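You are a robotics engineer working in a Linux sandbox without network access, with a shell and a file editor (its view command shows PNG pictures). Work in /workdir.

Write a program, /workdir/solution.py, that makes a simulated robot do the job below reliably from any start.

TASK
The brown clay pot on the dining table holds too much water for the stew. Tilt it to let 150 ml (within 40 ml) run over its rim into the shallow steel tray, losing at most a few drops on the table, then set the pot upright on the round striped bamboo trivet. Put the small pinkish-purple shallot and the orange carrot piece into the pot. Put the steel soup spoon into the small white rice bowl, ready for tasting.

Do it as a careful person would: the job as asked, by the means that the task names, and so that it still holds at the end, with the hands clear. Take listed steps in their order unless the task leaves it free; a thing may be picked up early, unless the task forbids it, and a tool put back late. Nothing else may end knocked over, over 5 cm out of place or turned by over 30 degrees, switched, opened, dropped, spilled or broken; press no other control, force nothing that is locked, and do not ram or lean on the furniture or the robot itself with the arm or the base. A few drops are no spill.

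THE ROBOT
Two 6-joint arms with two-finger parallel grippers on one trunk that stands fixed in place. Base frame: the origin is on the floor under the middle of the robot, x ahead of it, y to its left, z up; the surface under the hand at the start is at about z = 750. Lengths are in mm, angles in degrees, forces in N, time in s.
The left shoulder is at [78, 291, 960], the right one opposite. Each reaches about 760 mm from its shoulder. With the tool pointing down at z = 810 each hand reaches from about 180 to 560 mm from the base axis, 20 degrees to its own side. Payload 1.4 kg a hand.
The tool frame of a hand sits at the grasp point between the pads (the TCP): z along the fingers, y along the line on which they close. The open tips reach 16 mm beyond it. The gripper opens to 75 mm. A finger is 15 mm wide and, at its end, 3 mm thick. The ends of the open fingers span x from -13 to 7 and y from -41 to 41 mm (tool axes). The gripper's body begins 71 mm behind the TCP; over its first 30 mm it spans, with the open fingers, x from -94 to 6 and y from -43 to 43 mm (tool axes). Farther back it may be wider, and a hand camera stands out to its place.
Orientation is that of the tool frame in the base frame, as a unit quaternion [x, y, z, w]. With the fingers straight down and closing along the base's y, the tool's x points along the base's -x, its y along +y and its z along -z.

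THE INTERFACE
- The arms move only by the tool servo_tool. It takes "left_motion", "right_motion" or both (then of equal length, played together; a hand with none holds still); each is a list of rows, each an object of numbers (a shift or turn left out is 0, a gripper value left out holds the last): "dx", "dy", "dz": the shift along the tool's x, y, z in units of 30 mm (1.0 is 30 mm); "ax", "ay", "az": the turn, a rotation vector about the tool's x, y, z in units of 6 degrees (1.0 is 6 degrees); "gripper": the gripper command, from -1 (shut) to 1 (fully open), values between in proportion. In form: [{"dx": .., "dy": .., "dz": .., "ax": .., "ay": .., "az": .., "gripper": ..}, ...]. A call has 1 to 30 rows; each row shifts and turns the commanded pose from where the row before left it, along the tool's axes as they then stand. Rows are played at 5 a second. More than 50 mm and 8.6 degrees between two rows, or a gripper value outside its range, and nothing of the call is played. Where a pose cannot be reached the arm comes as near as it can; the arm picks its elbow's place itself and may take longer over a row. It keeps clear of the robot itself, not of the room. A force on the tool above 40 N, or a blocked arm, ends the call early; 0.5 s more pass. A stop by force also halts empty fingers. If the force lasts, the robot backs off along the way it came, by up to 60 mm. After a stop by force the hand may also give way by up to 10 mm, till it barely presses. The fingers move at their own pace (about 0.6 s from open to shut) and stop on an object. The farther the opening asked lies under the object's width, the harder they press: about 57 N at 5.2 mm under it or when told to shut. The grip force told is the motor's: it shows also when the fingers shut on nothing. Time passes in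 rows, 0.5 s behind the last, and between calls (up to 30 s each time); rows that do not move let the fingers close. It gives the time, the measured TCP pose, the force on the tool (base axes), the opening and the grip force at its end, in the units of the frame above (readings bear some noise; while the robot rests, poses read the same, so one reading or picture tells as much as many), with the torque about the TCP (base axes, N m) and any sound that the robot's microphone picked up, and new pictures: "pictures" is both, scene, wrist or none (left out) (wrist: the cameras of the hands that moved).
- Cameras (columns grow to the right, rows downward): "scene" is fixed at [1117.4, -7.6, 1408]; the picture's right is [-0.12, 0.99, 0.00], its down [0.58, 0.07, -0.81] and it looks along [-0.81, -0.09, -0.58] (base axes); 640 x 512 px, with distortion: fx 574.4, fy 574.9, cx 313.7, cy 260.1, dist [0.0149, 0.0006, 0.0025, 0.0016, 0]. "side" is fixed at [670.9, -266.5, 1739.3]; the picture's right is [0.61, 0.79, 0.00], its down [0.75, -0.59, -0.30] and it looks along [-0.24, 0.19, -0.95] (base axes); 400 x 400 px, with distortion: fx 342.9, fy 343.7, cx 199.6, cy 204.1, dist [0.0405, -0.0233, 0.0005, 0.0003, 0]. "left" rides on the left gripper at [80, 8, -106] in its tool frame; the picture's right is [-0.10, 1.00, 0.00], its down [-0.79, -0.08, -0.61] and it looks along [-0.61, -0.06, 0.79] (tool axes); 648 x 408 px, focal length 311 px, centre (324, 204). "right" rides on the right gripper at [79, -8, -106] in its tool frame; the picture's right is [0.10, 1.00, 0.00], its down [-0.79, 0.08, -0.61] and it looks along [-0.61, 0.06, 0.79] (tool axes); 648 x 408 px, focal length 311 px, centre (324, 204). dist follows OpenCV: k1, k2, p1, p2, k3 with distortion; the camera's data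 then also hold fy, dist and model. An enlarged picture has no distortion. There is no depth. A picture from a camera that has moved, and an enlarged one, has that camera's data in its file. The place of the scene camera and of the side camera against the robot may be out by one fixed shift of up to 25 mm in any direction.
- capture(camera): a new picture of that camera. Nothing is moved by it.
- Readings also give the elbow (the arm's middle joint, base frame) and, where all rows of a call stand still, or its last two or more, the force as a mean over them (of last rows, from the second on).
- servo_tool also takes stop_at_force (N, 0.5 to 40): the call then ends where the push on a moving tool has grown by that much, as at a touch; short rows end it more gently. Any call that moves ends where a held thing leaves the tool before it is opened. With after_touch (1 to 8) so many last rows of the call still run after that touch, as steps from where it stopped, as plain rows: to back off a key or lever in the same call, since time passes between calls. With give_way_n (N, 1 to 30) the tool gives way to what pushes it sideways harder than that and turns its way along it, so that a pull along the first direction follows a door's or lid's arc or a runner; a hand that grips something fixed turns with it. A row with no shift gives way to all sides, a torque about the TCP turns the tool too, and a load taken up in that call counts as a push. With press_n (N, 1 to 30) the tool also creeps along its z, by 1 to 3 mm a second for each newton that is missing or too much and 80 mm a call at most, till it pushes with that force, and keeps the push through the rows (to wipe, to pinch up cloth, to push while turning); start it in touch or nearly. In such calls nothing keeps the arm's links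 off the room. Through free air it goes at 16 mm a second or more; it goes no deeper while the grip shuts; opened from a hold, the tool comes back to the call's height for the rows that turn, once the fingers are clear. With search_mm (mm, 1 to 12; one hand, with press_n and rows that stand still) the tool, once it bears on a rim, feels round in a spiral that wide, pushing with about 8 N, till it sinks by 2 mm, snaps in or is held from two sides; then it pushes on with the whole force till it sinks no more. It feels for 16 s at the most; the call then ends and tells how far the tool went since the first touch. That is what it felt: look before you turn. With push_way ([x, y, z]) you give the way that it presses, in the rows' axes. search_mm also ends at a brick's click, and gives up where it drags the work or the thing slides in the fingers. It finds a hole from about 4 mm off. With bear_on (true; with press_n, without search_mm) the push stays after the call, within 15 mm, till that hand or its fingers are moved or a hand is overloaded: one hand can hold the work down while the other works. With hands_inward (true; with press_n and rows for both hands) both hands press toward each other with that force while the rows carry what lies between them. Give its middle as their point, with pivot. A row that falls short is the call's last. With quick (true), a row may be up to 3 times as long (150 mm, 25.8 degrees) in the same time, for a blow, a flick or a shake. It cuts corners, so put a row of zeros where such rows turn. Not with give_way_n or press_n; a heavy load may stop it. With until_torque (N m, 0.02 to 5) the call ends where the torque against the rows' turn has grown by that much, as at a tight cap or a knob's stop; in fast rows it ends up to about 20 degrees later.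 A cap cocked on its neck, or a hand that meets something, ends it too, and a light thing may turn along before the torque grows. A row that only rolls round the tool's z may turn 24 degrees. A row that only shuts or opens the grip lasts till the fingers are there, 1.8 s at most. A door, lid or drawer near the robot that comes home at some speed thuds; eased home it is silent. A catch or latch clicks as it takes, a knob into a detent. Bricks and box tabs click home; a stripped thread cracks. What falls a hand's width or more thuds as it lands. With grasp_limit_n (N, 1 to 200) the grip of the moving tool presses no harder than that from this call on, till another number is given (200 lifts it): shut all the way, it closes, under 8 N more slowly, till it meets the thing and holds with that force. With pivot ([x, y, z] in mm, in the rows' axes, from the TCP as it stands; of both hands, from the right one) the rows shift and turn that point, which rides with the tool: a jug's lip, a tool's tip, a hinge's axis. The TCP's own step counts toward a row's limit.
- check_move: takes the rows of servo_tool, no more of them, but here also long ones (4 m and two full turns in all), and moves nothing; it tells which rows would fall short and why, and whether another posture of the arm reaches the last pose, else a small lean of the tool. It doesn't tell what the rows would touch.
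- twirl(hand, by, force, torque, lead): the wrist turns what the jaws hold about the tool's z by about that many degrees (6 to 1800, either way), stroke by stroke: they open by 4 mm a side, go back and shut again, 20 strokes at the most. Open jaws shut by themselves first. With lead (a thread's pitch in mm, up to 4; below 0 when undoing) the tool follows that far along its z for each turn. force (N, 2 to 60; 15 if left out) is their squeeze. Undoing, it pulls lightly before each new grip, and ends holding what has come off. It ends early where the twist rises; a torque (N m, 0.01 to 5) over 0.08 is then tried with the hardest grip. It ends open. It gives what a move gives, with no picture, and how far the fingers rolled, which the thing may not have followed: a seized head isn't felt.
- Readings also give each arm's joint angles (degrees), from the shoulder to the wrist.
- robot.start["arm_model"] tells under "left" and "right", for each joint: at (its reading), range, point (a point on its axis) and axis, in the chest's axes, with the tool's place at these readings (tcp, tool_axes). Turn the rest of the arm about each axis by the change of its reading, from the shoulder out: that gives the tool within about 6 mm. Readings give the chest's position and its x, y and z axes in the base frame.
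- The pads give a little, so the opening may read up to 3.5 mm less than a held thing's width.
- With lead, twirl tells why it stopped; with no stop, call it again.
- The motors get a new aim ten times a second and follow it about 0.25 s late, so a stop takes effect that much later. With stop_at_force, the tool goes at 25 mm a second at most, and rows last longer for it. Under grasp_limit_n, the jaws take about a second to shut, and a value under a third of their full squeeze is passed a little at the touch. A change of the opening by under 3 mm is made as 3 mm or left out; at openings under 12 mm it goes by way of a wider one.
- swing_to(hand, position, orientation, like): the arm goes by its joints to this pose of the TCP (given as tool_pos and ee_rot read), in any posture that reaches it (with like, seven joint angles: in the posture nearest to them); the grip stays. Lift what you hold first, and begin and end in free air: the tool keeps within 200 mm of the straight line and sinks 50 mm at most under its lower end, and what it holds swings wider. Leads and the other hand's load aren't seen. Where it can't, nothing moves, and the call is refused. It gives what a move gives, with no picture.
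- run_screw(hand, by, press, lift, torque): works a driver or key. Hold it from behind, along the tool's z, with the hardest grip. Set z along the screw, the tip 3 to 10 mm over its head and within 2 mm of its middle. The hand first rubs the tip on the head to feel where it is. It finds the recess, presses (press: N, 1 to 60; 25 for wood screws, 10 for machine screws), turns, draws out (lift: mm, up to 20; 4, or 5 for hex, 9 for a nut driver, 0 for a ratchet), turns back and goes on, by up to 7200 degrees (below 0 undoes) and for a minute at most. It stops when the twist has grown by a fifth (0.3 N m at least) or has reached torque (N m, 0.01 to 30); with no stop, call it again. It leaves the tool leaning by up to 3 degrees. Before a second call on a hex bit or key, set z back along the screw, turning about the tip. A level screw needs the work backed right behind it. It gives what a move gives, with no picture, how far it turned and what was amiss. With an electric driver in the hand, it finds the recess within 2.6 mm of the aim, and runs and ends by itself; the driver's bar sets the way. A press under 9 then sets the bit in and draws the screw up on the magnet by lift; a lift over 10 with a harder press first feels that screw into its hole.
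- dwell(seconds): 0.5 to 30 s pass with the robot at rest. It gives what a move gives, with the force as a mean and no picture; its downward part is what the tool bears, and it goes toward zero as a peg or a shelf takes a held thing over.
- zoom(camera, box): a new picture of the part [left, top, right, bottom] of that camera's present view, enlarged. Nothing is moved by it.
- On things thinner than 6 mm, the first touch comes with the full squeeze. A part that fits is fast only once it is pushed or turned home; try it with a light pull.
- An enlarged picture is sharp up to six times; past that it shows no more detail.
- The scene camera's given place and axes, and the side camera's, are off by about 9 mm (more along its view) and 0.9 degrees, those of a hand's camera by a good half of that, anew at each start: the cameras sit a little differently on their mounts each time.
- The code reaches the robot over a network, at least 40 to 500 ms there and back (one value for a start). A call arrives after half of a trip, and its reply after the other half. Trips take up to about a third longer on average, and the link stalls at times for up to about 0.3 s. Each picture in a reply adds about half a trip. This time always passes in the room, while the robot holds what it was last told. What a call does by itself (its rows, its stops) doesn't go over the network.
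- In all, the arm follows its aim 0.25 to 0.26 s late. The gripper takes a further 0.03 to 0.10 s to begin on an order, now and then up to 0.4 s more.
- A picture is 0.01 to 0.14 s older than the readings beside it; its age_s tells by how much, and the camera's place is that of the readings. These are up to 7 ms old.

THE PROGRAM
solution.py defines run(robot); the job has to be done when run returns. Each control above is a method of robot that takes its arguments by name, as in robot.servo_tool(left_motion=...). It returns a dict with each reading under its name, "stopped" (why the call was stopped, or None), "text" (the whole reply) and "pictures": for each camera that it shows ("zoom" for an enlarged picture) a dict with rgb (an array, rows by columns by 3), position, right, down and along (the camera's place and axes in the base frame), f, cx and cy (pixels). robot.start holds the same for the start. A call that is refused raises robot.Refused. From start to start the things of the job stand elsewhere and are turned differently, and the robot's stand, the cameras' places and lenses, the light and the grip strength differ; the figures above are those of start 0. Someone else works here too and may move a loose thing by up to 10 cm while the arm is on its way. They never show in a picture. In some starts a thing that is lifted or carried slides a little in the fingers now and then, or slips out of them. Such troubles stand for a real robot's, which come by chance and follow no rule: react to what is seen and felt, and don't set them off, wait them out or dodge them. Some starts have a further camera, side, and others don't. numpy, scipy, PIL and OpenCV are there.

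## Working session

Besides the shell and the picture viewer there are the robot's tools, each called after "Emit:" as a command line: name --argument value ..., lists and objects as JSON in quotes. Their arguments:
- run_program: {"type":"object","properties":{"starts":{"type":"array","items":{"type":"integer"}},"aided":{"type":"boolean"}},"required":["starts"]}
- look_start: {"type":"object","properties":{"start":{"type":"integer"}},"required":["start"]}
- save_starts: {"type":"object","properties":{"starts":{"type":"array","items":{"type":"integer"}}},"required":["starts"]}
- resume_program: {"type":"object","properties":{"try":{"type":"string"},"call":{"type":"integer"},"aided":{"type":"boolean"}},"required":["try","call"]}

Start 0 reads:
time_s: 0.0
left_tool_pos: [294.3, 160.8, 1003.8]
left_ee_rot: [0.0, 1.0, 0.003, 0.002]
left_wrist_force: [-0.5, 0.8, -0.1]
left_torque: [0.0, 0.01, -0.01]
left_width: 74.9
left_grip_force: 0.0
left_joint angles: [26.8, 8.6, 0.0, 89.9, 81.4, 90.4, 26.8]
left_elbow: [113.0, 273.0, 1221.1]
right_tool_pos: [261.4, -80.5, 1003.8]
right_ee_rot: [-0.002, 1.0, 0.001, 0.003]
right_wrist_force: [-0.3, 0.2, -0.2]
right_torque: [0.02, -0.02, -0.01]
right_width: 74.9
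right_grip_force: 0.1
right_joint angles: [41.9, 12.5, 0.0, 85.1, 82.0, 90.2, 41.8]
right_elbow: [117.0, -248.0, 1217.8]
chest position: [0.2, 0.0, 960.1]
chest axes: [[1.0, 0.0, 0.0], [0.0, 1.0, 0.0], [0.0, 0.0, 1.0]]
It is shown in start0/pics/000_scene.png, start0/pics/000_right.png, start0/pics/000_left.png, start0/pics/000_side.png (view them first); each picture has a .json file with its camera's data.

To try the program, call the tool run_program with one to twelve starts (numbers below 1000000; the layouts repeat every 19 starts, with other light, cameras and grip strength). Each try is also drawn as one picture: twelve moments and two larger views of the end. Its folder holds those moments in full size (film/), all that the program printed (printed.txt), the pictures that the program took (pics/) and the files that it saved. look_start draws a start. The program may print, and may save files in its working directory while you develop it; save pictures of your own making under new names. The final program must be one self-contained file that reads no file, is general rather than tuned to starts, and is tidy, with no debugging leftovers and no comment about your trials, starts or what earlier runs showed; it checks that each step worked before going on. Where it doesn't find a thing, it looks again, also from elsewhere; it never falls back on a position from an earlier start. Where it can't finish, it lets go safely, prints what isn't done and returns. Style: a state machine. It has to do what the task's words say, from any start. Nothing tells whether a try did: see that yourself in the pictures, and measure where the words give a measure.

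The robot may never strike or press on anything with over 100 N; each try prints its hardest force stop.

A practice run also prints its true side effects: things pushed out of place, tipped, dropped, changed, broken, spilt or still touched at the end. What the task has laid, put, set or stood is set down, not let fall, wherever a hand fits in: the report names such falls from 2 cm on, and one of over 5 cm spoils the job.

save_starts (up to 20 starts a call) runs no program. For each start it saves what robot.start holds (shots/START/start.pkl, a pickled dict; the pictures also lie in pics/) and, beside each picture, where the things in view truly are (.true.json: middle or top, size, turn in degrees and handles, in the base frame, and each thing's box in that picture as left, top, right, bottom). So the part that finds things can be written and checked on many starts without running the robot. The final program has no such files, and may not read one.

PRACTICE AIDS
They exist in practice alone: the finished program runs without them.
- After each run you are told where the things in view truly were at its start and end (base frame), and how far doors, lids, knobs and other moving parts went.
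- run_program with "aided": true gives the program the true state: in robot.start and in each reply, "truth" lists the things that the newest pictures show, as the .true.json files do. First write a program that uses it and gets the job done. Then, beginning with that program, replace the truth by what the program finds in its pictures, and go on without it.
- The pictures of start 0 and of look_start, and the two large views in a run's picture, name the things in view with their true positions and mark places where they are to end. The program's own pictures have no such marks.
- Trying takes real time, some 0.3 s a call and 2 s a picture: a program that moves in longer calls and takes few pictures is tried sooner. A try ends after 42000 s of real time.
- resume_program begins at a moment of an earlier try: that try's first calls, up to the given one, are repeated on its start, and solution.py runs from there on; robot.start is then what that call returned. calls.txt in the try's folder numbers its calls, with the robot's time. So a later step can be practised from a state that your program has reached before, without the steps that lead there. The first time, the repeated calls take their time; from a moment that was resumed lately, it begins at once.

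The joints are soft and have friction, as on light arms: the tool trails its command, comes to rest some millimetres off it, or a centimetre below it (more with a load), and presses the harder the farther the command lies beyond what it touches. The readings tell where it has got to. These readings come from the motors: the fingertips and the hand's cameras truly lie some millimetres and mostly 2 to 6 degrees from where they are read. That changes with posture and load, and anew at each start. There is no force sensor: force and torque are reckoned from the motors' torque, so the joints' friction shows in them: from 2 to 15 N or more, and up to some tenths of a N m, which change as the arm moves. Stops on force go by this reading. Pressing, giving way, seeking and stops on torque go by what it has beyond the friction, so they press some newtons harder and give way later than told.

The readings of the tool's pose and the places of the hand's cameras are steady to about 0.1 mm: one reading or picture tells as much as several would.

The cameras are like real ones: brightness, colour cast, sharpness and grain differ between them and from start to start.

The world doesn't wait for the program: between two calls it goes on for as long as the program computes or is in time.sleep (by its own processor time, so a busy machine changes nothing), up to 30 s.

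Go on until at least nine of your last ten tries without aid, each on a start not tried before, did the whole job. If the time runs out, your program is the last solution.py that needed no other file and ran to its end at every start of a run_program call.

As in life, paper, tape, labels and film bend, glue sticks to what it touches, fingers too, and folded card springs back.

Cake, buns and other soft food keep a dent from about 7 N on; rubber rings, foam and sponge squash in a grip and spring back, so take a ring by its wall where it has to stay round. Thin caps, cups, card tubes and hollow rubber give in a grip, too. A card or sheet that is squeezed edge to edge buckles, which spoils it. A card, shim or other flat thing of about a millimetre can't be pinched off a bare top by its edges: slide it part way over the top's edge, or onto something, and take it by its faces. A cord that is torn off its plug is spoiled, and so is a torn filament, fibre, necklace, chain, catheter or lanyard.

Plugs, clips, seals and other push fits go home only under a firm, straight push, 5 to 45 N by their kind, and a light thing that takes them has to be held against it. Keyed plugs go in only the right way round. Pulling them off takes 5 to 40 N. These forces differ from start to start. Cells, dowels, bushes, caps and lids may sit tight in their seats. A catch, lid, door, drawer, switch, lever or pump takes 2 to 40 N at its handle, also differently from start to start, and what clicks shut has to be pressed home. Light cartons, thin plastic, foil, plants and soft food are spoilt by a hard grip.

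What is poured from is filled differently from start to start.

```bash
cd /workdir; ls -laR . | head -60; cat start0/pics/*.json; nproc; free -g; python3 --version; pip list 2>/dev/null
```

```text
.:
total 16
drwxr-xr-x  4 agent agent 4096 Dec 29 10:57 .
drwxr-xr-x 22 root  root  4096 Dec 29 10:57 ..
drwxr-xr-x  2 agent agent 4096 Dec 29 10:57 pics
drwxr-xr-x  3 agent agent 4096 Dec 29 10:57 start0

./pics:
total 8
drwxr-xr-x 2 agent agent 4096 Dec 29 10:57 .
drwxr-xr-x 4 agent agent 4096 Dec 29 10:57 ..

./start0:
total 12
drwxr-xr-x 3 agent agent 4096 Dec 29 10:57 .
drwxr-xr-x 4 agent agent 4096 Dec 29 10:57 ..
drwxr-xr-x 2 agent agent 4096 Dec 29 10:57 pics

./start0/pics:
total 1516
drwxr-xr-x 2 agent agent   4096 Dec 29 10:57 .
drwxr-xr-x 3 agent agent   4096 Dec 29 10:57 ..
-rw-r--r-- 1 agent agent    196 Jan  1  1970 000_left.json
-rw-r--r-- 1 agent agent 366072 Jan  1  1970 000_left.png
-rw-r--r-- 1 agent agent    194 Jan  1  1970 000_right.json
-rw-r--r-- 1 agent agent 421585 Jan  1  1970 000_right.png
-rw-r--r-- 1 agent agent    271 Jan  1  1970 000_scene.json
-rw-r--r-- 1 agent agent 462209 Jan  1  1970 000_scene.png
-rw-r--r-- 1 agent agent    273 Jan  1  1970 000_side.json
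-rw-r--r-- 1 agent agent 274232 Jan  1  1970 000_side.png
{"position": [214.9, 167.0, 1109.4], "right": [0.0975, 0.9952, 0.0062], "down": [0.7844, -0.0806, 0.6149], "along": [0.6125, -0.055, -0.7885], "f": 310.7, "cx": 324.0, "cy": 204.0, "age_s": 0.083}{"position": [182.1, -88.0, 1109.5], "right": [-0.1006, 0.9949, 0.0008], "down": [0.783, 0.0787, 0.6169], "along": [0.6138, 0.0627, -0.787], "f": 310.7, "cx": 324.0, "cy": 204.0, "age_s": 0.089}{"position": [1117.4, -7.6, 1408.0], "right": [-0.1158, 0.9933, 0.0], "down": [0.5802, 0.0677, -0.8117], "along": [-0.8062, -0.094, -0.5841], "f": 574.4, "cx": 313.7, "cy": 260.1, "fy": 574.9, "dist": [0.0149, 0.0006, 0.0025, 0.0016, 0], "model": "radial", "age_s": 0.09}{"position": [670.9, -266.5, 1739.3], "right": [0.6146, 0.7888, 0.0], "down": [0.7513, -0.5853, -0.305], "along": [-0.2406, 0.1874, -0.9524], "f": 342.9, "cx": 199.6, "cy": 204.1, "fy": 343.7, "dist": [0.0405, -0.0233, 0.0005, 0.0003, 0], "model": "radial", "age_s": 0.071}2
               total        used        free      shared  buff/cache   available
Mem:               3           0           3           0           0           3
Swap:              0           0           0
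Python 3.13.15
```

View /workdir/start0/pics/000_scene.png

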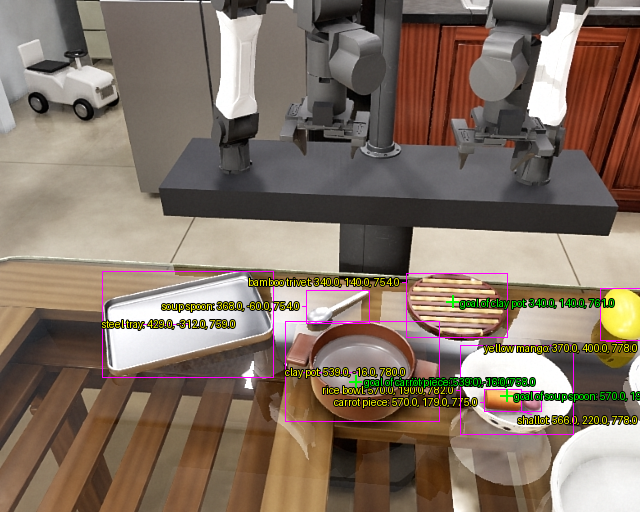

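View /workdir/start0/pics/000_right.png

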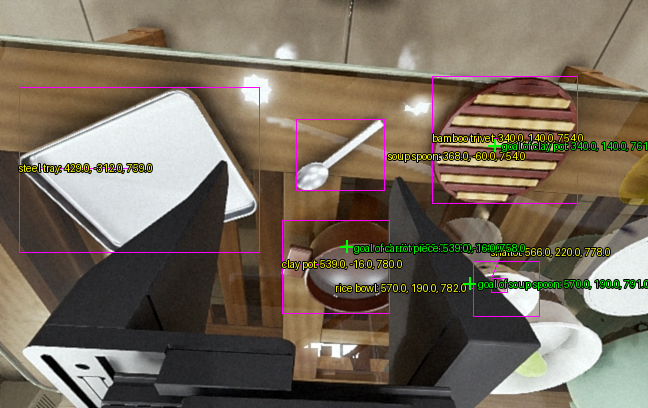

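View /workdir/start0/pics/000_left.png

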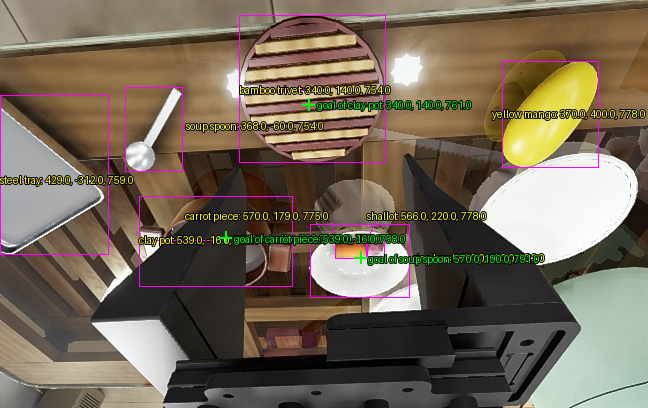

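View /workdir/start0/pics/000_side.png

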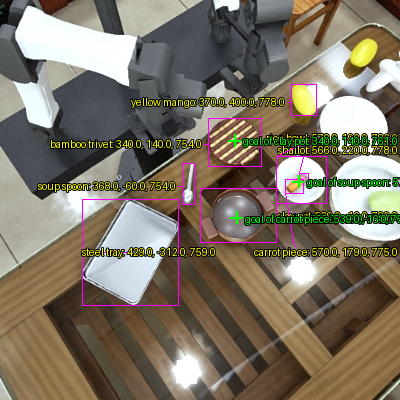

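Emit:
save_starts --starts '[0,1,2,3,4,5,6,7,8,9,10,11,12,13,14,15,16,17,18]'

```text
shots/0: start.pkl, pics/000_scene.true.json, pics/000_right.true.json, pics/000_left.true.json, pics/000_side.true.json
shots/1: start.pkl, pics/000_scene.true.json, pics/000_right.true.json, pics/000_left.true.json, pics/000_side.true.json
shots/2: start.pkl, pics/000_scene.true.json, pics/000_right.true.json, pics/000_left.true.json, pics/000_side.true.json
shots/3: start.pkl, pics/000_scene.true.json, pics/000_right.true.json, pics/000_left.true.json, pics/000_side.true.json
shots/4: start.pkl, pics/000_scene.true.json, pics/000_right.true.json, pics/000_left.true.json, pics/000_side.true.json
shots/5: start.pkl, pics/000_scene.true.json, pics/000_right.true.json, pics/000_left.true.json, pics/000_side.true.json
shots/6: start.pkl, pics/000_scene.true.json, pics/000_right.true.json, pics/000_left.true.json, pics/000_side.true.json
shots/7: start.pkl, pics/000_scene.true.json, pics/000_right.true.json, pics/000_left.true.json, pics/000_side.true.json
shots/8: start.pkl, pics/000_scene.true.json, pics/000_right.true.json, pics/000_left.true.json, pics/000_side.true.json
shots/9: start.pkl, pics/000_scene.true.json, pics/000_right.true.json, pics/000_left.true.json, pics/000_side.true.json
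shots/10: start.pkl, pics/000_scene.true.json, pics/000_right.true.json, pics/000_left.true.json, pics/000_side.true.json
shots/11: start.pkl, pics/000_scene.true.json, pics/000_right.true.json, pics/000_left.true.json, pics/000_side.true.json
shots/12: start.pkl, pics/000_scene.true.json, pics/000_right.true.json, pics/000_left.true.json, pics/000_side.true.json
shots/13: start.pkl, pics/000_scene.true.json, pics/000_right.true.json, pics/000_left.true.json, pics/000_side.true.json
shots/14: start.pkl, pics/000_scene.true.json, pics/000_right.true.json, pics/000_left.true.json, pics/000_side.true.json
shots/15: start.pkl, pics/000_scene.true.json, pics/000_right.true.json, pics/000_left.true.json, pics/000_side.true.json
shots/16: start.pkl, pics/000_scene.true.json, pics/000_right.true.json, pics/000_left.true.json, pics/000_side.true.json
shots/17: start.pkl, pics/000_scene.true.json, pics/000_right.true.json, pics/000_left.true.json, pics/000_side.true.json
shots/18: start.pkl, pics/000_scene.true.json, pics/000_right.true.json, pics/000_left.true.json, pics/000_side.true.json
```

```bash
cd /workdir; ls -R shots | head -40; python3 -c "
import numpy, scipy, PIL, cv2
print(numpy.__version__, scipy.__version__, PIL.__version__, cv2.__version__)
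import importlib
for m in ['matplotlib','torch','sklearn','skimage','numba','mujoco']:
    try:
        importlib.import_module(m); print(m,'ok')
    except Exception as e: print(m,'no')
"; which gcc g++ cc
```

```text
shots:
0
1
10
11
12
13
14
15
16
17
18
2
3
4
5
6
7
8
9

shots/0:
pics
start.pkl

shots/0/pics:
000_left.json
000_left.png
000_left.true.json
000_right.json
000_right.png
000_right.true.json
000_scene.json
000_scene.png
000_scene.true.json
000_side.json
000_side.png
000_side.true.json

shots/1:
2.3.5 1.16.1 12.3.0 4.12.0
matplotlib no
torch no
sklearn no
skimage no
numba no
mujoco okwhich: no gcc in (/usr/local/sbin:/usr/local/bin:/usr/sbin:/usr/bin:/sbin:/bin)
which: no g++ in (/usr/local/sbin:/usr/local/bin:/usr/sbin:/usr/bin:/sbin:/bin)
which: no cc in (/usr/local/sbin:/usr/local/bin:/usr/sbin:/usr/bin:/sbin:/bin)
```

```bash
cd /workdir; cat shots/0/pics/000_scene.true.json; echo; cat shots/0/pics/000_side.true.json; echo; python3 -c "
import pickle
s=pickle.load(open('shots/0/start.pkl','rb'))
for k,v in s.items():
    if k=='pictures':
        for c,p in v.items(): print(c,{a:(b if a!='rgb' else b.shape) for a,b in p.items()})
    else: print(k,':',v)
"
```

```text
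{"time_s": 0.0, "things": [{"name": "clay pot", "centre": [539.0, -16.0, 780.0], "size": [214.0, 143.0, 60.0], "yaw": 78.0, "tilt": 0, "foot_top_z": [750.0, 810.0], "box": [285, 321, 439, 421]}, {"name": "steel tray", "centre": [429.0, -312.0, 759.0], "size": [260.0, 180.0, 18.0], "yaw": -64.0, "tilt": 0, "foot_top_z": [750.0, 768.0], "box": [102, 271, 273, 377]}, {"name": "bamboo trivet", "centre": [340.0, 140.0, 754.0], "size": [166.0, 166.0, 8.0], "yaw": 1.0, "tilt": 0, "foot_top_z": [750.0, 758.0], "box": [406, 273, 507, 337]}, {"name": "shallot", "centre": [566.0, 220.0, 778.0], "size": [32.0, 28.0, 27.0], "yaw": 79.0, "tilt": 39, "foot_top_z": [754.0, 801.0], "box": [521, 391, 541, 411]}, {"name": "carrot piece", "centre": [570.0, 179.0, 775.0], "size": [45.0, 25.0, 25.0], "yaw": 90.0, "tilt": 0, "foot_top_z": [763.0, 788.0], "box": [484, 389, 521, 411]}, {"name": "soup spoon", "centre": [368.0, -60.0, 754.0], "size": [136.0, 36.0, 9.0], "yaw": -45.0, "tilt": 0, "foot_top_z": [750.0, 759.0], "box": [306, 290, 369, 323]}, {"name": "rice bowl", "centre": [570.0, 190.0, 782.0], "size": [144.0, 144.0, 63.0], "yaw": 90.0, "tilt": 0, "foot_top_z": [750.0, 813.0], "box": [460, 345, 573, 434]}, {"name": "yellow mango", "centre": [370.0, 400.0, 778.0], "size": [120.0, 70.0, 57.0], "yaw": 160.0, "tilt": 0, "foot_top_z": [750.0, 807.0], "box": [600, 288, 643, 340]}]}
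{"time_s": 0.0, "things": [{"name": "clay pot", "centre": [539.0, -16.0, 780.0], "size": [214.0, 143.0, 60.0], "yaw": 78.0, "tilt": 0, "foot_top_z": [750.0, 810.0], "box": [200, 188, 276, 242]}, {"name": "steel tray", "centre": [429.0, -312.0, 759.0], "size": [260.0, 180.0, 18.0], "yaw": -64.0, "tilt": 0, "foot_top_z": [750.0, 768.0], "box": [82, 199, 178, 305]}, {"name": "bamboo trivet", "centre": [340.0, 140.0, 754.0], "size": [166.0, 166.0, 8.0], "yaw": 1.0, "tilt": 0, "foot_top_z": [750.0, 758.0], "box": [208, 118, 261, 166]}, {"name": "shallot", "centre": [566.0, 220.0, 778.0], "size": [32.0, 28.0, 27.0], "yaw": 79.0, "tilt": 39, "foot_top_z": [754.0, 801.0], "box": [299, 173, 308, 182]}, {"name": "carrot piece", "centre": [570.0, 179.0, 775.0], "size": [45.0, 25.0, 25.0], "yaw": 90.0, "tilt": 0, "foot_top_z": [763.0, 788.0], "box": [285, 179, 303, 193]}, {"name": "soup spoon", "centre": [368.0, -60.0, 754.0], "size": [136.0, 36.0, 9.0], "yaw": -45.0, "tilt": 0, "foot_top_z": [750.0, 759.0], "box": [182, 163, 194, 204]}, {"name": "rice bowl", "centre": [570.0, 190.0, 782.0], "size": [144.0, 144.0, 63.0], "yaw": 90.0, "tilt": 0, "foot_top_z": [750.0, 813.0], "box": [276, 156, 326, 203]}, {"name": "yellow mango", "centre": [370.0, 400.0, 778.0], "size": [120.0, 70.0, 57.0], "yaw": 160.0, "tilt": 0, "foot_top_z": [750.0, 807.0], "box": [291, 84, 316, 115]}]}
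stopped : None
text : time_s: 0.0
left_tool_pos: [294.3, 160.8, 1003.8]
left_ee_rot: [0.0, 1.0, 0.003, 0.002]
left_wrist_force: [-0.5, 0.8, -0.1]
left_torque: [0.0, 0.01, -0.01]
left_width: 74.9
left_grip_force: 0.0
left_joint angles: [26.8, 8.6, 0.0, 89.9, 81.4, 90.4, 26.8]
left_elbow: [113.0, 273.0, 1221.1]
right_tool_pos: [261.4, -80.5, 1003.8]
right_ee_rot: [-0.002, 1.0, 0.001, 0.003]
right_wrist_force: [-0.3, 0.2, -0.2]
right_torque: [0.02, -0.02, -0.01]
right_width: 74.9
right_grip_force: 0.1
right_joint angles: [41.9, 12.5, 0.0, 85.1, 82.0, 90.2, 41.8]
right_elbow: [117.0, -248.0, 1217.8]
chest position: [0.2, 0.0, 960.1]
chest axes: [[1.0, 0.0, 0.0], [0.0, 1.0, 0.0], [0.0, 0.0, 1.0]]
time_s : 0.0
left_tool_pos : [294.3, 160.8, 1003.8]
left_ee_rot : [0.0, 1.0, 0.003, 0.002]
left_wrist_force : [-0.5, 0.8, -0.1]
left_torque : [0.0, 0.01, -0.01]
left_width : 74.9
left_grip_force : 0.0
left_joint angles : [26.8, 8.6, 0.0, 89.9, 81.4, 90.4, 26.8]
left_elbow : [113.0, 273.0, 1221.1]
right_tool_pos : [261.4, -80.5, 1003.8]
right_ee_rot : [-0.002, 1.0, 0.001, 0.003]
right_wrist_force : [-0.3, 0.2, -0.2]
right_torque : [0.02, -0.02, -0.01]
right_width : 74.9
right_grip_force : 0.1
right_joint angles : [41.9, 12.5, 0.0, 85.1, 82.0, 90.2, 41.8]
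right_elbow : [117.0, -248.0, 1217.8]
chest position : [0.2, 0.0, 960.1]
chest axes : [[1.0, 0.0, 0.0], [0.0, 1.0, 0.0], [0.0, 0.0, 1.0]]
scene {'position': array([1117.4,   -7.6, 1408. ]), 'right': array([-0.1158,  0.9933,  0.    ]), 'down': array([ 0.5802,  0.0677, -0.8117]), 'along': array([-0.8062, -0.094 , -0.5841]), 'f': 574.4, 'cx': 313.7, 'cy': 260.1, 'fy': 574.9, 'dist': array([0.0149, 0.0006, 0.0025, 0.0016, 0.    ]), 'model': 'radial', 'age_s': 0.09, 'rgb': (512, 640, 3)}
right {'position': array([ 182.1,  -88. , 1109.5]), 'right': array([-1.006e-01,  9.949e-01,  8.000e-04]), 'down': array([0.783 , 0.0787, 0.6169]), 'along': array([ 0.6138,  0.0627, -0.787 ]), 'f': 310.7, 'cx': 324.0, 'cy': 204.0, 'age_s': 0.089, 'rgb': (408, 648, 3)}
left {'position': array([ 214.9,  167. , 1109.4]), 'right': array([0.0975, 0.9952, 0.0062]), 'down': array([ 0.7844, -0.0806,  0.6149]), 'along': array([ 0.6125, -0.055 , -0.7885]), 'f': 310.7, 'cx': 324.0, 'cy': 204.0, 'age_s': 0.083, 'rgb': (408, 648, 3)}
side {'position': array([ 670.9, -266.5, 1739.3]), 'right': array([0.6146, 0.7888, 0.    ]), 'down': array([ 0.7513, -0.5853, -0.305 ]), 'along': array([-0.2406,  0.1874, -0.9524]), 'f': 342.9, 'cx': 199.6, 'cy': 204.1, 'fy': 343.7, 'dist': array([ 0.0405, -0.0233,  0.0005,  0.0003,  0.    ]), 'model': 'radial', 'age_s': 0.071, 'rgb': (400, 400, 3)}
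arm_model : {'left': {'at': [26.75, 8.62, 0.0, 89.86, 81.42, 90.37, 26.76], 'range': [[-148.0, 173.0], [-88.0, 118.0], [0.0, 0.0], [2.0, 175.0], [-88.0, 88.0], [2.0, 178.0], [-118.0, 118.0]], 'point': [[60.0, 300.0, -40.9], [77.8, 291.0, 0.0], [77.8, 291.0, 0.0], [113.2, 273.2, 261.0], [337.5, 160.1, 284.2], [372.9, 142.3, 210.3], [337.8, 160.2, 174.9]], 'axis': [[0.0, 0.0, -1.0], [0.4502, 0.8929, 0.0], [0.0, 0.0, 0.0], [0.4502, 0.8929, 0.0], [0.4502, 0.8929, 0.0], [0.8929, -0.4502, 0.0016], [-0.0044, -0.0051, 1.0]], 'slides': [False, False, False, False, False, False, False], 'tcp': [294.3, 160.9, 43.7], 'tool_axes': [[-1.0, 0.0, -0.0044], [0.0, 1.0, 0.0051], [0.0044, 0.0051, -1.0]]}, 'right': {'at': [41.95, 12.54, 0.0, 85.12, 82.03, 90.21, 41.77], 'range': [[-148.0, 173.0], [-88.0, 118.0], [0.0, 0.0], [2.0, 175.0], [-88.0, 88.0], [2.0, 178.0], [-118.0, 118.0]], 'point': [[60.0, -300.0, -40.9], [74.9, -286.6, 0.0], [74.9, -286.6, 0.0], [117.5, -248.3, 257.7], [304.0, -80.7, 284.5], [333.7, -54.0, 210.7], [304.6, -80.4, 175.2]], 'axis': [[0.0, 0.0, 1.0], [-0.6684, 0.7438, 0.0], [0.0, 0.0, 0.0], [-0.6684, 0.7438, 0.0], [-0.6684, 0.7438, 0.0], [-0.7438, -0.6684, -0.0055], [0.0066, 0.0009, -1.0]], 'slides': [False, False, False, False, False, False, False], 'tcp': [261.5, -80.4, 43.9], 'tool_axes': [[-1.0, -0.0031, -0.0066], [-0.0031, 1.0, 0.0009], [0.0066, 0.0009, -1.0]]}}
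```

```bash
cd /workdir; mkdir -p dev view; cat > dev/util.py <<'E'
import pickle, json, numpy as np, cv2, glob, os
def load(s): return pickle.load(open(f'/workdir/shots/{s}/start.pkl','rb'))
def truth(s):
    T={}
    for f in glob.glob(f'/workdir/shots/{s}/pics/*.true.json'):
        for t in json.load(open(f))['things']: T[t['name']]=t
    return T
def montage(ims, cols, path, scale=1.0, labels=None):
    ims=[np.ascontiguousarray(i) for i in ims]
    if scale!=1: ims=[cv2.resize(i,None,fx=scale,fy=scale,interpolation=cv2.INTER_AREA if scale<1 else cv2.INTER_CUBIC) for i in ims]
    h=max(i.shape[0] for i in ims); w=max(i.shape[1] for i in ims)
    rows=(len(ims)+cols-1)//cols
    M=np.zeros((rows*h,cols*w,3),np.uint8)
    for k,i in enumerate(ims):
        if i.ndim==2: i=np.dstack([i]*3)
        r,c=divmod(k,cols); M[r*h:r*h+i.shape[0],c*w:c*w+i.shape[1]]=i
        if labels is not None:
            cv2.putText(M,str(labels[k]),(c*w+4,r*h+16),cv2.FONT_HERSHEY_SIMPLEX,0.55,(0,0,0),3)
            cv2.putText(M,str(labels[k]),(c*w+4,r*h+16),cv2.FONT_HERSHEY_SIMPLEX,0.55,(0,255,0),1)
    cv2.imwrite(path,M[:,:,::-1])
E
cd dev; python3 -c "
from util import *
for s in range(19):
    T=truth(s); S=load(s)
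    print('--',s, list(S['pictures']), S['left_tool_pos'],S['right_tool_pos'],S['chest position'], S['pictures']['scene']['position'], S['pictures']['scene']['along'],S['pictures']['scene']['f'], S['pictures']['side']['position'] if 'side' in S['pictures'] else None)
    for n in sorted(T): t=T[n]; print('   %-16s'%n,t['centre'],t['size'],t['yaw'],t['tilt'],t['foot_top_z'])
for k in range(0,19,6):
    ss=list(range(k,min(k+6,19)))
    montage([load(s)['pictures']['scene']['rgb'] for s in ss],3,f'../view/scene{k}.png',labels=ss)
"
```

```text
-- 0 ['scene', 'right', 'left', 'side'] [294.3, 160.8, 1003.8] [261.4, -80.5, 1003.8] [0.2, 0.0, 960.1] [1117.4   -7.6 1408. ] [-0.8062 -0.094  -0.5841] 574.4 [ 670.9 -266.5 1739.3]
   bamboo trivet    [340.0, 140.0, 754.0] [166.0, 166.0, 8.0] 1.0 0 [750.0, 758.0]
   carrot piece     [570.0, 179.0, 775.0] [45.0, 25.0, 25.0] 90.0 0 [763.0, 788.0]
   clay pot         [539.0, -16.0, 780.0] [214.0, 143.0, 60.0] 78.0 0 [750.0, 810.0]
   rice bowl        [570.0, 190.0, 782.0] [144.0, 144.0, 63.0] 90.0 0 [750.0, 813.0]
   shallot          [566.0, 220.0, 778.0] [32.0, 28.0, 27.0] 79.0 39 [754.0, 801.0]
   soup spoon       [368.0, -60.0, 754.0] [136.0, 36.0, 9.0] -45.0 0 [750.0, 759.0]
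   steel tray       [429.0, -312.0, 759.0] [260.0, 180.0, 18.0] -64.0 0 [750.0, 768.0]
   yellow mango     [370.0, 400.0, 778.0] [120.0, 70.0, 57.0] 160.0 0 [750.0, 807.0]
-- 1 ['scene', 'right', 'left', 'side'] [290.0, 268.4, 1003.1] [271.9, -6.4, 1004.6] [0.1, -0.0, 960.0] [1116.7 -425.3 1884.4] [-0.4985  0.3194 -0.8059] 691.0 [ 703.6  233.8 1787.1]
   bamboo trivet    [302.0, 298.0, 754.0] [166.0, 166.0, 8.0] 112.0 0 [750.0, 758.0]
   carrot piece     [520.0, 279.0, 775.0] [45.0, 25.0, 25.0] 90.0 0 [763.0, 788.0]
   clay pot         [505.0, 77.0, 780.0] [214.0, 143.0, 60.0] -2.0 0 [750.0, 810.0]
   dinner plate     [480.0, 570.0, 760.0] [210.0, 210.0, 21.0] 90.0 0 [750.0, 771.0]
   rice bowl        [520.0, 290.0, 782.0] [144.0, 144.0, 63.0] 90.0 0 [750.0, 813.0]
   shallot          [516.0, 320.0, 778.0] [32.0, 28.0, 27.0] 79.0 39 [754.0, 801.0]
   soup spoon       [302.0, 60.0, 754.0] [136.0, 36.0, 9.0] -37.0 0 [750.0, 759.0]
   steel tray       [562.0, -172.0, 759.0] [260.0, 180.0, 18.0] 24.0 0 [750.0, 768.0]
   yellow mango     [320.0, 500.0, 778.0] [120.0, 70.0, 57.0] 160.0 0 [750.0, 807.0]
-- 2 ['scene', 'right', 'left', 'side'] [307.2, 246.5, 1003.7] [267.8, -46.2, 1004.4] [-0.0, -0.1, 959.8] [ 796.4  665.2 1356.5] [-0.4601 -0.7076 -0.5363] 631.6 [ 510.4 -105.6 1814.4]
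   bamboo trivet    [373.0, 265.0, 754.0] [166.0, 166.0, 8.0] 161.0 0 [750.0, 758.0]
   carrot piece     [570.0, 229.0, 775.0] [45.0, 25.0, 25.0] 90.0 0 [763.0, 788.0]
   clay pot         [520.0, 40.0, 780.0] [214.0, 143.0, 60.0] 90.0 0 [750.0, 810.0]
   dinner plate     [530.0, 520.0, 760.0] [210.0, 210.0, 21.0] 90.0 0 [750.0, 771.0]
   rice bowl        [570.0, 240.0, 782.0] [144.0, 144.0, 63.0] 90.0 0 [750.0, 813.0]
   shallot          [566.0, 270.0, 778.0] [32.0, 28.0, 27.0] 79.0 39 [754.0, 801.0]
   soup spoon       [375.0, 78.0, 754.0] [136.0, 36.0, 9.0] 134.0 0 [750.0, 759.0]
   steel tray       [463.0, -247.0, 759.0] [260.0, 180.0, 18.0] 63.0 0 [750.0, 768.0]
   yellow mango     [370.0, 450.0, 778.0] [120.0, 70.0, 57.0] 160.0 0 [750.0, 807.0]
-- 3 ['scene', 'right', 'left', 'side'] [323.6, 224.2, 1003.9] [264.5, -61.4, 1003.9] [0.0, -0.0, 960.0] [1151.1 -138.5 1422.3] [-0.7829  0.1395 -0.6063] 644.0 [ 558.4  310.1 1756.8]
   bamboo trivet    [332.0, 292.0, 754.0] [166.0, 166.0, 8.0] -86.0 0 [750.0, 758.0]
   carrot piece     [570.0, 229.0, 775.0] [45.0, 25.0, 25.0] 90.0 0 [763.0, 788.0]
   clay pot         [529.0, 37.0, 780.0] [214.0, 143.0, 60.0] 92.0 0 [750.0, 810.0]
   dinner plate     [530.0, 520.0, 760.0] [210.0, 210.0, 21.0] 90.0 0 [750.0, 771.0]
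   rice bowl        [570.0, 240.0, 782.0] [144.0, 144.0, 63.0] 90.0 0 [750.0, 813.0]
   shallot          [566.0, 270.0, 778.0] [32.0, 28.0, 27.0] 79.0 39 [754.0, 801.0]
   soup spoon       [394.0, 11.0, 754.0] [136.0, 36.0, 9.0] 106.0 0 [750.0, 759.0]
   steel tray       [473.0, -237.0, 759.0] [260.0, 180.0, 18.0] 21.0 0 [750.0, 768.0]
   yellow mango     [370.0, 450.0, 778.0] [120.0, 70.0, 57.0] 160.0 0 [750.0, 807.0]
-- 4 ['scene', 'right', 'left', 'side'] [294.9, 159.5, 1003.6] [257.2, -92.3, 1025.9] [0.0, -0.1, 960.1] [ 978.    61.2 1590.9] [-0.6377 -0.1121 -0.7621] 622.1 [ 472.   322.4 2101.3]
   bamboo trivet    [282.0, 208.0, 754.0] [166.0, 166.0, 8.0] 85.0 0 [750.0, 758.0]
   carrot piece     [520.0, 229.0, 775.0] [45.0, 25.0, 25.0] 90.0 0 [763.0, 788.0]
   clay pot         [539.0, -12.0, 780.0] [214.0, 143.0, 60.0] 12.0 0 [750.0, 810.0]
   rice bowl        [520.0, 240.0, 782.0] [144.0, 144.0, 63.0] 90.0 0 [750.0, 813.0]
   shallot          [516.0, 270.0, 778.0] [32.0, 28.0, 27.0] 79.0 39 [754.0, 801.0]
   soup spoon       [304.0, -38.0, 754.0] [136.0, 36.0, 9.0] -122.0 0 [750.0, 759.0]
   steel tray       [476.0, -265.0, 759.0] [260.0, 180.0, 18.0] 16.0 0 [750.0, 768.0]
   yellow mango     [320.0, 450.0, 778.0] [120.0, 70.0, 57.0] 160.0 0 [750.0, 807.0]
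-- 5 ['scene', 'right', 'left', 'side'] [291.5, 158.5, 1003.9] [258.8, -89.1, 1003.3] [-0.0, -0.0, 960.0] [ 744.7 -389.5 1655.2] [-0.4131  0.3194 -0.8528] 528.5 [ 186.9 -375.2 2112.7]
   bamboo trivet    [267.0, 223.0, 754.0] [166.0, 166.0, 8.0] -9.0 0 [750.0, 758.0]
   carrot piece     [470.0, 179.0, 775.0] [45.0, 25.0, 25.0] 90.0 0 [763.0, 788.0]
   clay pot         [444.0, -9.0, 780.0] [214.0, 143.0, 60.0] -158.0 0 [750.0, 810.0]
   dinner plate     [430.0, 470.0, 760.0] [210.0, 210.0, 21.0] 90.0 0 [750.0, 771.0]
   rice bowl        [470.0, 190.0, 782.0] [144.0, 144.0, 63.0] 90.0 0 [750.0, 813.0]
   shallot          [466.0, 220.0, 778.0] [32.0, 28.0, 27.0] 79.0 39 [754.0, 801.0]
   soup spoon       [232.0, -125.0, 754.0] [136.0, 36.0, 9.0] -39.0 0 [750.0, 759.0]
   steel tray       [422.0, -286.0, 759.0] [260.0, 180.0, 18.0] 86.0 0 [750.0, 768.0]
   yellow mango     [270.0, 400.0, 778.0] [120.0, 70.0, 57.0] 160.0 0 [750.0, 807.0]
-- 6 ['scene', 'right', 'left', 'side'] [299.2, 144.7, 1004.0] [257.0, -89.2, 1004.3] [0.1, 0.1, 960.1] [ 906.5 -551.8 1531.8] [-0.5367  0.4305 -0.7257] 505.5 [ 697.5  -57.3 1780.6]
   bamboo trivet    [287.0, 153.0, 754.0] [166.0, 166.0, 8.0] 11.0 0 [750.0, 758.0]
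   carrot piece     [470.0, 179.0, 775.0] [45.0, 25.0, 25.0] 90.0 0 [763.0, 788.0]
   clay pot         [535.0, -7.0, 780.0] [214.0, 143.0, 60.0] -154.0 0 [750.0, 810.0]
   dinner plate     [430.0, 470.0, 760.0] [210.0, 210.0, 21.0] 90.0 0 [750.0, 771.0]
   rice bowl        [470.0, 190.0, 782.0] [144.0, 144.0, 63.0] 90.0 0 [750.0, 813.0]
   shallot          [466.0, 220.0, 778.0] [32.0, 28.0, 27.0] 79.0 39 [754.0, 801.0]
   soup spoon       [227.0, -40.0, 754.0] [136.0, 36.0, 9.0] 68.0 0 [750.0, 759.0]
   steel tray       [449.0, -327.0, 759.0] [260.0, 180.0, 18.0] 116.0 0 [750.0, 768.0]
   yellow mango     [270.0, 400.0, 778.0] [120.0, 70.0, 57.0] 160.0 0 [750.0, 807.0]
-- 7 ['scene', 'right', 'left', 'side'] [310.1, 123.2, 1004.3] [273.2, -446.6, 1002.1] [-0.1, -0.1, 960.2] [ 864.2 -493.3 1598.4] [-0.3941  0.4215 -0.8167] 528.9 [ 552.1  109.5 1788.9]
   bamboo trivet    [393.0, 204.0, 754.0] [166.0, 166.0, 8.0] 175.0 0 [750.0, 758.0]
   carrot piece     [570.0, 179.0, 775.0] [45.0, 25.0, 25.0] 90.0 0 [763.0, 788.0]
   clay pot         [550.0, -11.0, 780.0] [214.0, 143.0, 60.0] -15.0 0 [750.0, 810.0]
   rice bowl        [570.0, 190.0, 782.0] [144.0, 144.0, 63.0] 90.0 0 [750.0, 813.0]
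   shallot          [566.0, 220.0, 778.0] [32.0, 28.0, 27.0] 79.0 39 [754.0, 801.0]
   soup spoon       [385.0, -187.0, 754.0] [136.0, 36.0, 9.0] -145.0 0 [750.0, 759.0]
   steel tray       [591.0, -260.0, 759.0] [260.0, 180.0, 18.0] -90.0 0 [750.0, 768.0]
   yellow mango     [370.0, 400.0, 778.0] [120.0, 70.0, 57.0] 160.0 0 [750.0, 807.0]
-- 8 ['scene', 'right', 'left', 'side'] [285.3, 172.7, 1003.9] [266.9, -53.5, 1004.2] [-0.0, 0.0, 960.0] [ 886.   256.1 1537.2] [-0.6056 -0.3593 -0.71  ] 636.3 [ 445.1 -190.3 1799.6]
   bamboo trivet    [282.0, 208.0, 754.0] [166.0, 166.0, 8.0] -83.0 0 [750.0, 758.0]
   carrot piece     [470.0, 179.0, 775.0] [45.0, 25.0, 25.0] 90.0 0 [763.0, 788.0]
   clay pot         [375.0, 22.0, 780.0] [214.0, 143.0, 60.0] -176.0 0 [750.0, 810.0]
   dinner plate     [430.0, 470.0, 760.0] [210.0, 210.0, 21.0] 90.0 0 [750.0, 771.0]
   rice bowl        [470.0, 190.0, 782.0] [144.0, 144.0, 63.0] 90.0 0 [750.0, 813.0]
   shallot          [466.0, 220.0, 778.0] [32.0, 28.0, 27.0] 79.0 39 [754.0, 801.0]
   soup spoon       [251.0, -197.0, 754.0] [136.0, 36.0, 9.0] 91.0 0 [750.0, 759.0]
   steel tray       [424.0, -281.0, 759.0] [260.0, 180.0, 18.0] -78.0 0 [750.0, 768.0]
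   yellow mango     [270.0, 400.0, 778.0] [120.0, 70.0, 57.0] 160.0 0 [750.0, 807.0]
-- 9 ['scene', 'right', 'left', 'side'] [319.2, 233.5, 1003.5] [263.8, -66.7, 1004.1] [-0.0, -0.1, 960.1] [1101.3   34.3 1449.9] [-0.7937 -0.0722 -0.604 ] 628.8 [ 524.2 -192.8 1789.5]
   bamboo trivet    [300.0, 273.0, 754.0] [166.0, 166.0, 8.0] 106.0 0 [750.0, 758.0]
   carrot piece     [520.0, 229.0, 775.0] [45.0, 25.0, 25.0] 90.0 0 [763.0, 788.0]
   clay pot         [470.0, 40.0, 780.0] [214.0, 143.0, 60.0] 90.0 0 [750.0, 810.0]
   dinner plate     [480.0, 520.0, 760.0] [210.0, 210.0, 21.0] 90.0 0 [750.0, 771.0]
   rice bowl        [520.0, 240.0, 782.0] [144.0, 144.0, 63.0] 90.0 0 [750.0, 813.0]
   shallot          [516.0, 270.0, 778.0] [32.0, 28.0, 27.0] 79.0 39 [754.0, 801.0]
   soup spoon       [298.0, 53.0, 754.0] [136.0, 36.0, 9.0] 56.0 0 [750.0, 759.0]
   steel tray       [442.0, -235.0, 759.0] [260.0, 180.0, 18.0] -21.0 0 [750.0, 768.0]
   yellow mango     [320.0, 450.0, 778.0] [120.0, 70.0, 57.0] 160.0 0 [750.0, 807.0]
-- 10 ['scene', 'right', 'left', 'side'] [313.7, 238.9, 1004.0] [293.1, -412.6, 1001.5] [-0.2, 0.1, 959.9] [1084.  -789.1 1573.9] [-0.5845  0.5835 -0.5638] 691.0 [ 207.8 -130.5 1784.1]
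   bamboo trivet    [301.0, 235.0, 754.0] [166.0, 166.0, 8.0] -175.0 0 [750.0, 758.0]
   carrot piece     [520.0, 229.0, 775.0] [45.0, 25.0, 25.0] 90.0 0 [763.0, 788.0]
   clay pot         [496.0, 10.0, 780.0] [214.0, 143.0, 60.0] 4.0 0 [750.0, 810.0]
   dinner plate     [480.0, 520.0, 760.0] [210.0, 210.0, 21.0] 90.0 0 [750.0, 771.0]
   rice bowl        [520.0, 240.0, 782.0] [144.0, 144.0, 63.0] 90.0 0 [750.0, 813.0]
   shallot          [516.0, 270.0, 778.0] [32.0, 28.0, 27.0] 79.0 39 [754.0, 801.0]
   soup spoon       [290.0, 46.0, 754.0] [136.0, 36.0, 9.0] 41.0 0 [750.0, 759.0]
   steel tray       [381.0, -204.0, 759.0] [260.0, 180.0, 18.0] 10.0 0 [750.0, 768.0]
   yellow mango     [320.0, 450.0, 778.0] [120.0, 70.0, 57.0] 160.0 0 [750.0, 807.0]
-- 11 ['scene', 'right', 'left', 'side'] [285.7, 175.7, 1003.1] [259.4, -82.7, 1004.9] [0.0, -0.1, 960.0] [ 549.  -573.1 1654.3] [-0.1629  0.483  -0.8604] 459.3 [ 745.   -26.7 1770.8]
   bamboo trivet    [375.0, 226.0, 754.0] [166.0, 166.0, 8.0] -1.0 0 [750.0, 758.0]
   carrot piece     [570.0, 179.0, 775.0] [45.0, 25.0, 25.0] 90.0 0 [763.0, 788.0]
   clay pot         [562.0, -10.0, 780.0] [214.0, 143.0, 60.0] -83.0 0 [750.0, 810.0]
   rice bowl        [570.0, 190.0, 782.0] [144.0, 144.0, 63.0] 90.0 0 [750.0, 813.0]
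   shallot          [566.0, 220.0, 778.0] [32.0, 28.0, 27.0] 79.0 39 [754.0, 801.0]
   soup spoon       [361.0, 41.0, 754.0] [136.0, 36.0, 9.0] -6.0 0 [750.0, 759.0]
   steel tray       [495.0, -311.0, 759.0] [260.0, 180.0, 18.0] -21.0 0 [750.0, 768.0]
   yellow mango     [370.0, 400.0, 778.0] [120.0, 70.0, 57.0] 160.0 0 [750.0, 807.0]
-- 12 ['scene', 'right', 'left', 'side'] [284.1, 175.5, 1003.3] [268.3, -46.0, 1003.6] [0.1, 0.0, 960.0] [ 647.3  485.8 1639.3] [-0.2286 -0.5503 -0.8031] 555.0 [ 746.   -89.4 1797.9]
   bamboo trivet    [330.0, 240.0, 754.0] [166.0, 166.0, 8.0] 90.0 0 [750.0, 758.0]
   carrot piece     [520.0, 229.0, 775.0] [45.0, 25.0, 25.0] 90.0 0 [763.0, 788.0]
   clay pot         [470.0, 40.0, 780.0] [214.0, 143.0, 60.0] 90.0 0 [750.0, 810.0]
   rice bowl        [520.0, 240.0, 782.0] [144.0, 144.0, 63.0] 90.0 0 [750.0, 813.0]
   shallot          [516.0, 270.0, 778.0] [32.0, 28.0, 27.0] 79.0 39 [754.0, 801.0]
   soup spoon       [305.0, 59.0, 754.0] [136.0, 36.0, 9.0] -23.0 0 [750.0, 759.0]
   steel tray       [552.0, -275.0, 759.0] [260.0, 180.0, 18.0] 44.0 0 [750.0, 768.0]
   yellow mango     [320.0, 450.0, 778.0] [120.0, 70.0, 57.0] 160.0 0 [750.0, 807.0]
-- 13 ['scene', 'right', 'left', 'side'] [282.8, 178.3, 1003.2] [265.6, -63.6, 1004.0] [0.0, -0.0, 960.1] [ 864.  -568.4 1454.7] [-0.5094  0.5351 -0.6739] 530.1 [ 633.4 -129.1 1788.3]
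   bamboo trivet    [302.0, 237.0, 754.0] [166.0, 166.0, 8.0] -65.0 0 [750.0, 758.0]
   carrot piece     [520.0, 229.0, 775.0] [45.0, 25.0, 25.0] 90.0 0 [763.0, 788.0]
   clay pot         [532.0, 8.0, 780.0] [214.0, 143.0, 60.0] 6.0 0 [750.0, 810.0]
   rice bowl        [520.0, 240.0, 782.0] [144.0, 144.0, 63.0] 90.0 0 [750.0, 813.0]
   shallot          [516.0, 270.0, 778.0] [32.0, 28.0, 27.0] 79.0 39 [754.0, 801.0]
   soup spoon       [298.0, 10.0, 754.0] [136.0, 36.0, 9.0] -61.0 0 [750.0, 759.0]
   steel tray       [468.0, -238.0, 759.0] [260.0, 180.0, 18.0] 80.0 0 [750.0, 768.0]
   yellow mango     [320.0, 450.0, 778.0] [120.0, 70.0, 57.0] 160.0 0 [750.0, 807.0]
-- 14 ['scene', 'right', 'left', 'side'] [306.3, 249.7, 1003.5] [271.4, -22.0, 1004.7] [0.1, 0.1, 959.9] [1042.7    8.9 1405.5] [-0.8172 -0.0295 -0.5757] 624.4 [ 393.6  433.9 2050.7]
   bamboo trivet    [266.0, 247.0, 754.0] [166.0, 166.0, 8.0] 91.0 0 [750.0, 758.0]
   carrot piece     [470.0, 229.0, 775.0] [45.0, 25.0, 25.0] 90.0 0 [763.0, 788.0]
   clay pot         [393.0, 47.0, 780.0] [214.0, 143.0, 60.0] -172.0 0 [750.0, 810.0]
   dinner plate     [430.0, 520.0, 760.0] [210.0, 210.0, 21.0] 90.0 0 [750.0, 771.0]
   rice bowl        [470.0, 240.0, 782.0] [144.0, 144.0, 63.0] 90.0 0 [750.0, 813.0]
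   shallot          [466.0, 270.0, 778.0] [32.0, 28.0, 27.0] 79.0 39 [754.0, 801.0]
   soup spoon       [240.0, -20.0, 754.0] [136.0, 36.0, 9.0] 90.0 0 [750.0, 759.0]
   steel tray       [378.0, -233.0, 759.0] [260.0, 180.0, 18.0] 12.0 0 [750.0, 768.0]
   white basket     [640.0, 380.0, 778.0] [244.0, 232.0, 55.0] 90.0 0 [750.0, 805.0]
   yellow mango     [270.0, 450.0, 778.0] [120.0, 70.0, 57.0] 160.0 0 [750.0, 807.0]
-- 15 ['scene', 'right', 'left', 'side'] [292.9, 157.7, 1003.9] [252.9, -101.1, 1025.2] [-0.1, 0.2, 959.9] [ 871.3  392.9 1487.9] [-0.5397 -0.531  -0.6533] 629.8 [ 689.5 -280.  1765.8]
   bamboo trivet    [237.0, 135.0, 754.0] [166.0, 166.0, 8.0] -170.0 0 [750.0, 758.0]
   carrot piece     [470.0, 179.0, 775.0] [45.0, 25.0, 25.0] 90.0 0 [763.0, 788.0]
   clay pot         [531.0, -24.0, 780.0] [214.0, 143.0, 60.0] -98.0 0 [750.0, 810.0]
   dinner plate     [430.0, 470.0, 760.0] [210.0, 210.0, 21.0] 90.0 0 [750.0, 771.0]
   rice bowl        [470.0, 190.0, 782.0] [144.0, 144.0, 63.0] 90.0 0 [750.0, 813.0]
   shallot          [466.0, 220.0, 778.0] [32.0, 28.0, 27.0] 79.0 39 [754.0, 801.0]
   soup spoon       [249.0, -55.0, 754.0] [136.0, 36.0, 9.0] -32.0 0 [750.0, 759.0]
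   steel tray       [454.0, -347.0, 759.0] [260.0, 180.0, 18.0] -29.0 0 [750.0, 768.0]
   yellow mango     [270.0, 400.0, 778.0] [120.0, 70.0, 57.0] 160.0 0 [750.0, 807.0]
-- 16 ['scene', 'right', 'left', 'side'] [313.0, 239.9, 1003.4] [268.4, -45.2, 1004.5] [0.0, -0.1, 960.2] [1081.7 -416.5 1357.8] [-0.7118  0.4122 -0.5687] 599.4 [ 765.4 -148.  2098.5]
   bamboo trivet    [380.0, 240.0, 754.0] [166.0, 166.0, 8.0] 90.0 0 [750.0, 758.0]
   carrot piece     [570.0, 229.0, 775.0] [45.0, 25.0, 25.0] 90.0 0 [763.0, 788.0]
   clay pot         [492.0, 31.0, 780.0] [214.0, 143.0, 60.0] -167.0 0 [750.0, 810.0]
   dinner plate     [530.0, 520.0, 760.0] [210.0, 210.0, 21.0] 90.0 0 [750.0, 771.0]
   rice bowl        [570.0, 240.0, 782.0] [144.0, 144.0, 63.0] 90.0 0 [750.0, 813.0]
   shallot          [566.0, 270.0, 778.0] [32.0, 28.0, 27.0] 79.0 39 [754.0, 801.0]
   soup spoon       [340.0, -20.0, 754.0] [136.0, 36.0, 9.0] 90.0 0 [750.0, 759.0]
   steel tray       [472.0, -264.0, 759.0] [260.0, 180.0, 18.0] 76.0 0 [750.0, 768.0]
   yellow mango     [370.0, 450.0, 778.0] [120.0, 70.0, 57.0] 160.0 0 [750.0, 807.0]
-- 17 ['scene', 'right', 'left', 'side'] [319.2, 233.8, 1003.6] [282.0, -433.3, 1001.8] [-0.0, -0.1, 960.0] [ 932.4  132.  1617.8] [-0.5909 -0.2403 -0.7701] 623.7 [ 223.7 -147.6 1808.5]
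   bamboo trivet    [317.0, 218.0, 754.0] [166.0, 166.0, 8.0] -172.0 0 [750.0, 758.0]
   carrot piece     [520.0, 179.0, 775.0] [45.0, 25.0, 25.0] 90.0 0 [763.0, 788.0]
   clay pot         [477.0, -13.0, 780.0] [214.0, 143.0, 60.0] -100.0 0 [750.0, 810.0]
   dinner plate     [480.0, 470.0, 760.0] [210.0, 210.0, 21.0] 90.0 0 [750.0, 771.0]
   rice bowl        [520.0, 190.0, 782.0] [144.0, 144.0, 63.0] 90.0 0 [750.0, 813.0]
   shallot          [516.0, 220.0, 778.0] [32.0, 28.0, 27.0] 79.0 39 [754.0, 801.0]
   soup spoon       [301.0, 27.0, 754.0] [136.0, 36.0, 9.0] -154.0 0 [750.0, 759.0]
   steel tray       [442.0, -298.0, 759.0] [260.0, 180.0, 18.0] -138.0 0 [750.0, 768.0]
   yellow mango     [320.0, 400.0, 778.0] [120.0, 70.0, 57.0] 160.0 0 [750.0, 807.0]
-- 18 ['scene', 'right', 'left', 'side'] [300.4, 149.3, 1004.1] [262.1, -80.5, 1004.1] [0.0, -0.0, 960.0] [ 830.6  483.6 1931.3] [-0.3477 -0.4492 -0.823 ] 691.0 [ 837.  -328.  2062.7]
   bamboo trivet    [282.0, 158.0, 754.0] [166.0, 166.0, 8.0] -96.0 0 [750.0, 758.0]
   carrot piece     [520.0, 179.0, 775.0] [45.0, 25.0, 25.0] 90.0 0 [763.0, 788.0]
   clay pot         [470.0, -10.0, 780.0] [214.0, 143.0, 60.0] 90.0 0 [750.0, 810.0]
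   dinner plate     [480.0, 470.0, 760.0] [210.0, 210.0, 21.0] 90.0 0 [750.0, 771.0]
   rice bowl        [520.0, 190.0, 782.0] [144.0, 144.0, 63.0] 90.0 0 [750.0, 813.0]
   shallot          [516.0, 220.0, 778.0] [32.0, 28.0, 27.0] 79.0 39 [754.0, 801.0]
   soup spoon       [302.0, 6.0, 754.0] [136.0, 36.0, 9.0] -160.0 0 [750.0, 759.0]
   steel tray       [462.0, -301.0, 759.0] [260.0, 180.0, 18.0] -38.0 0 [750.0, 768.0]
   yellow mango     [320.0, 400.0, 778.0] [120.0, 70.0, 57.0] 160.0 0 [750.0, 807.0]
```

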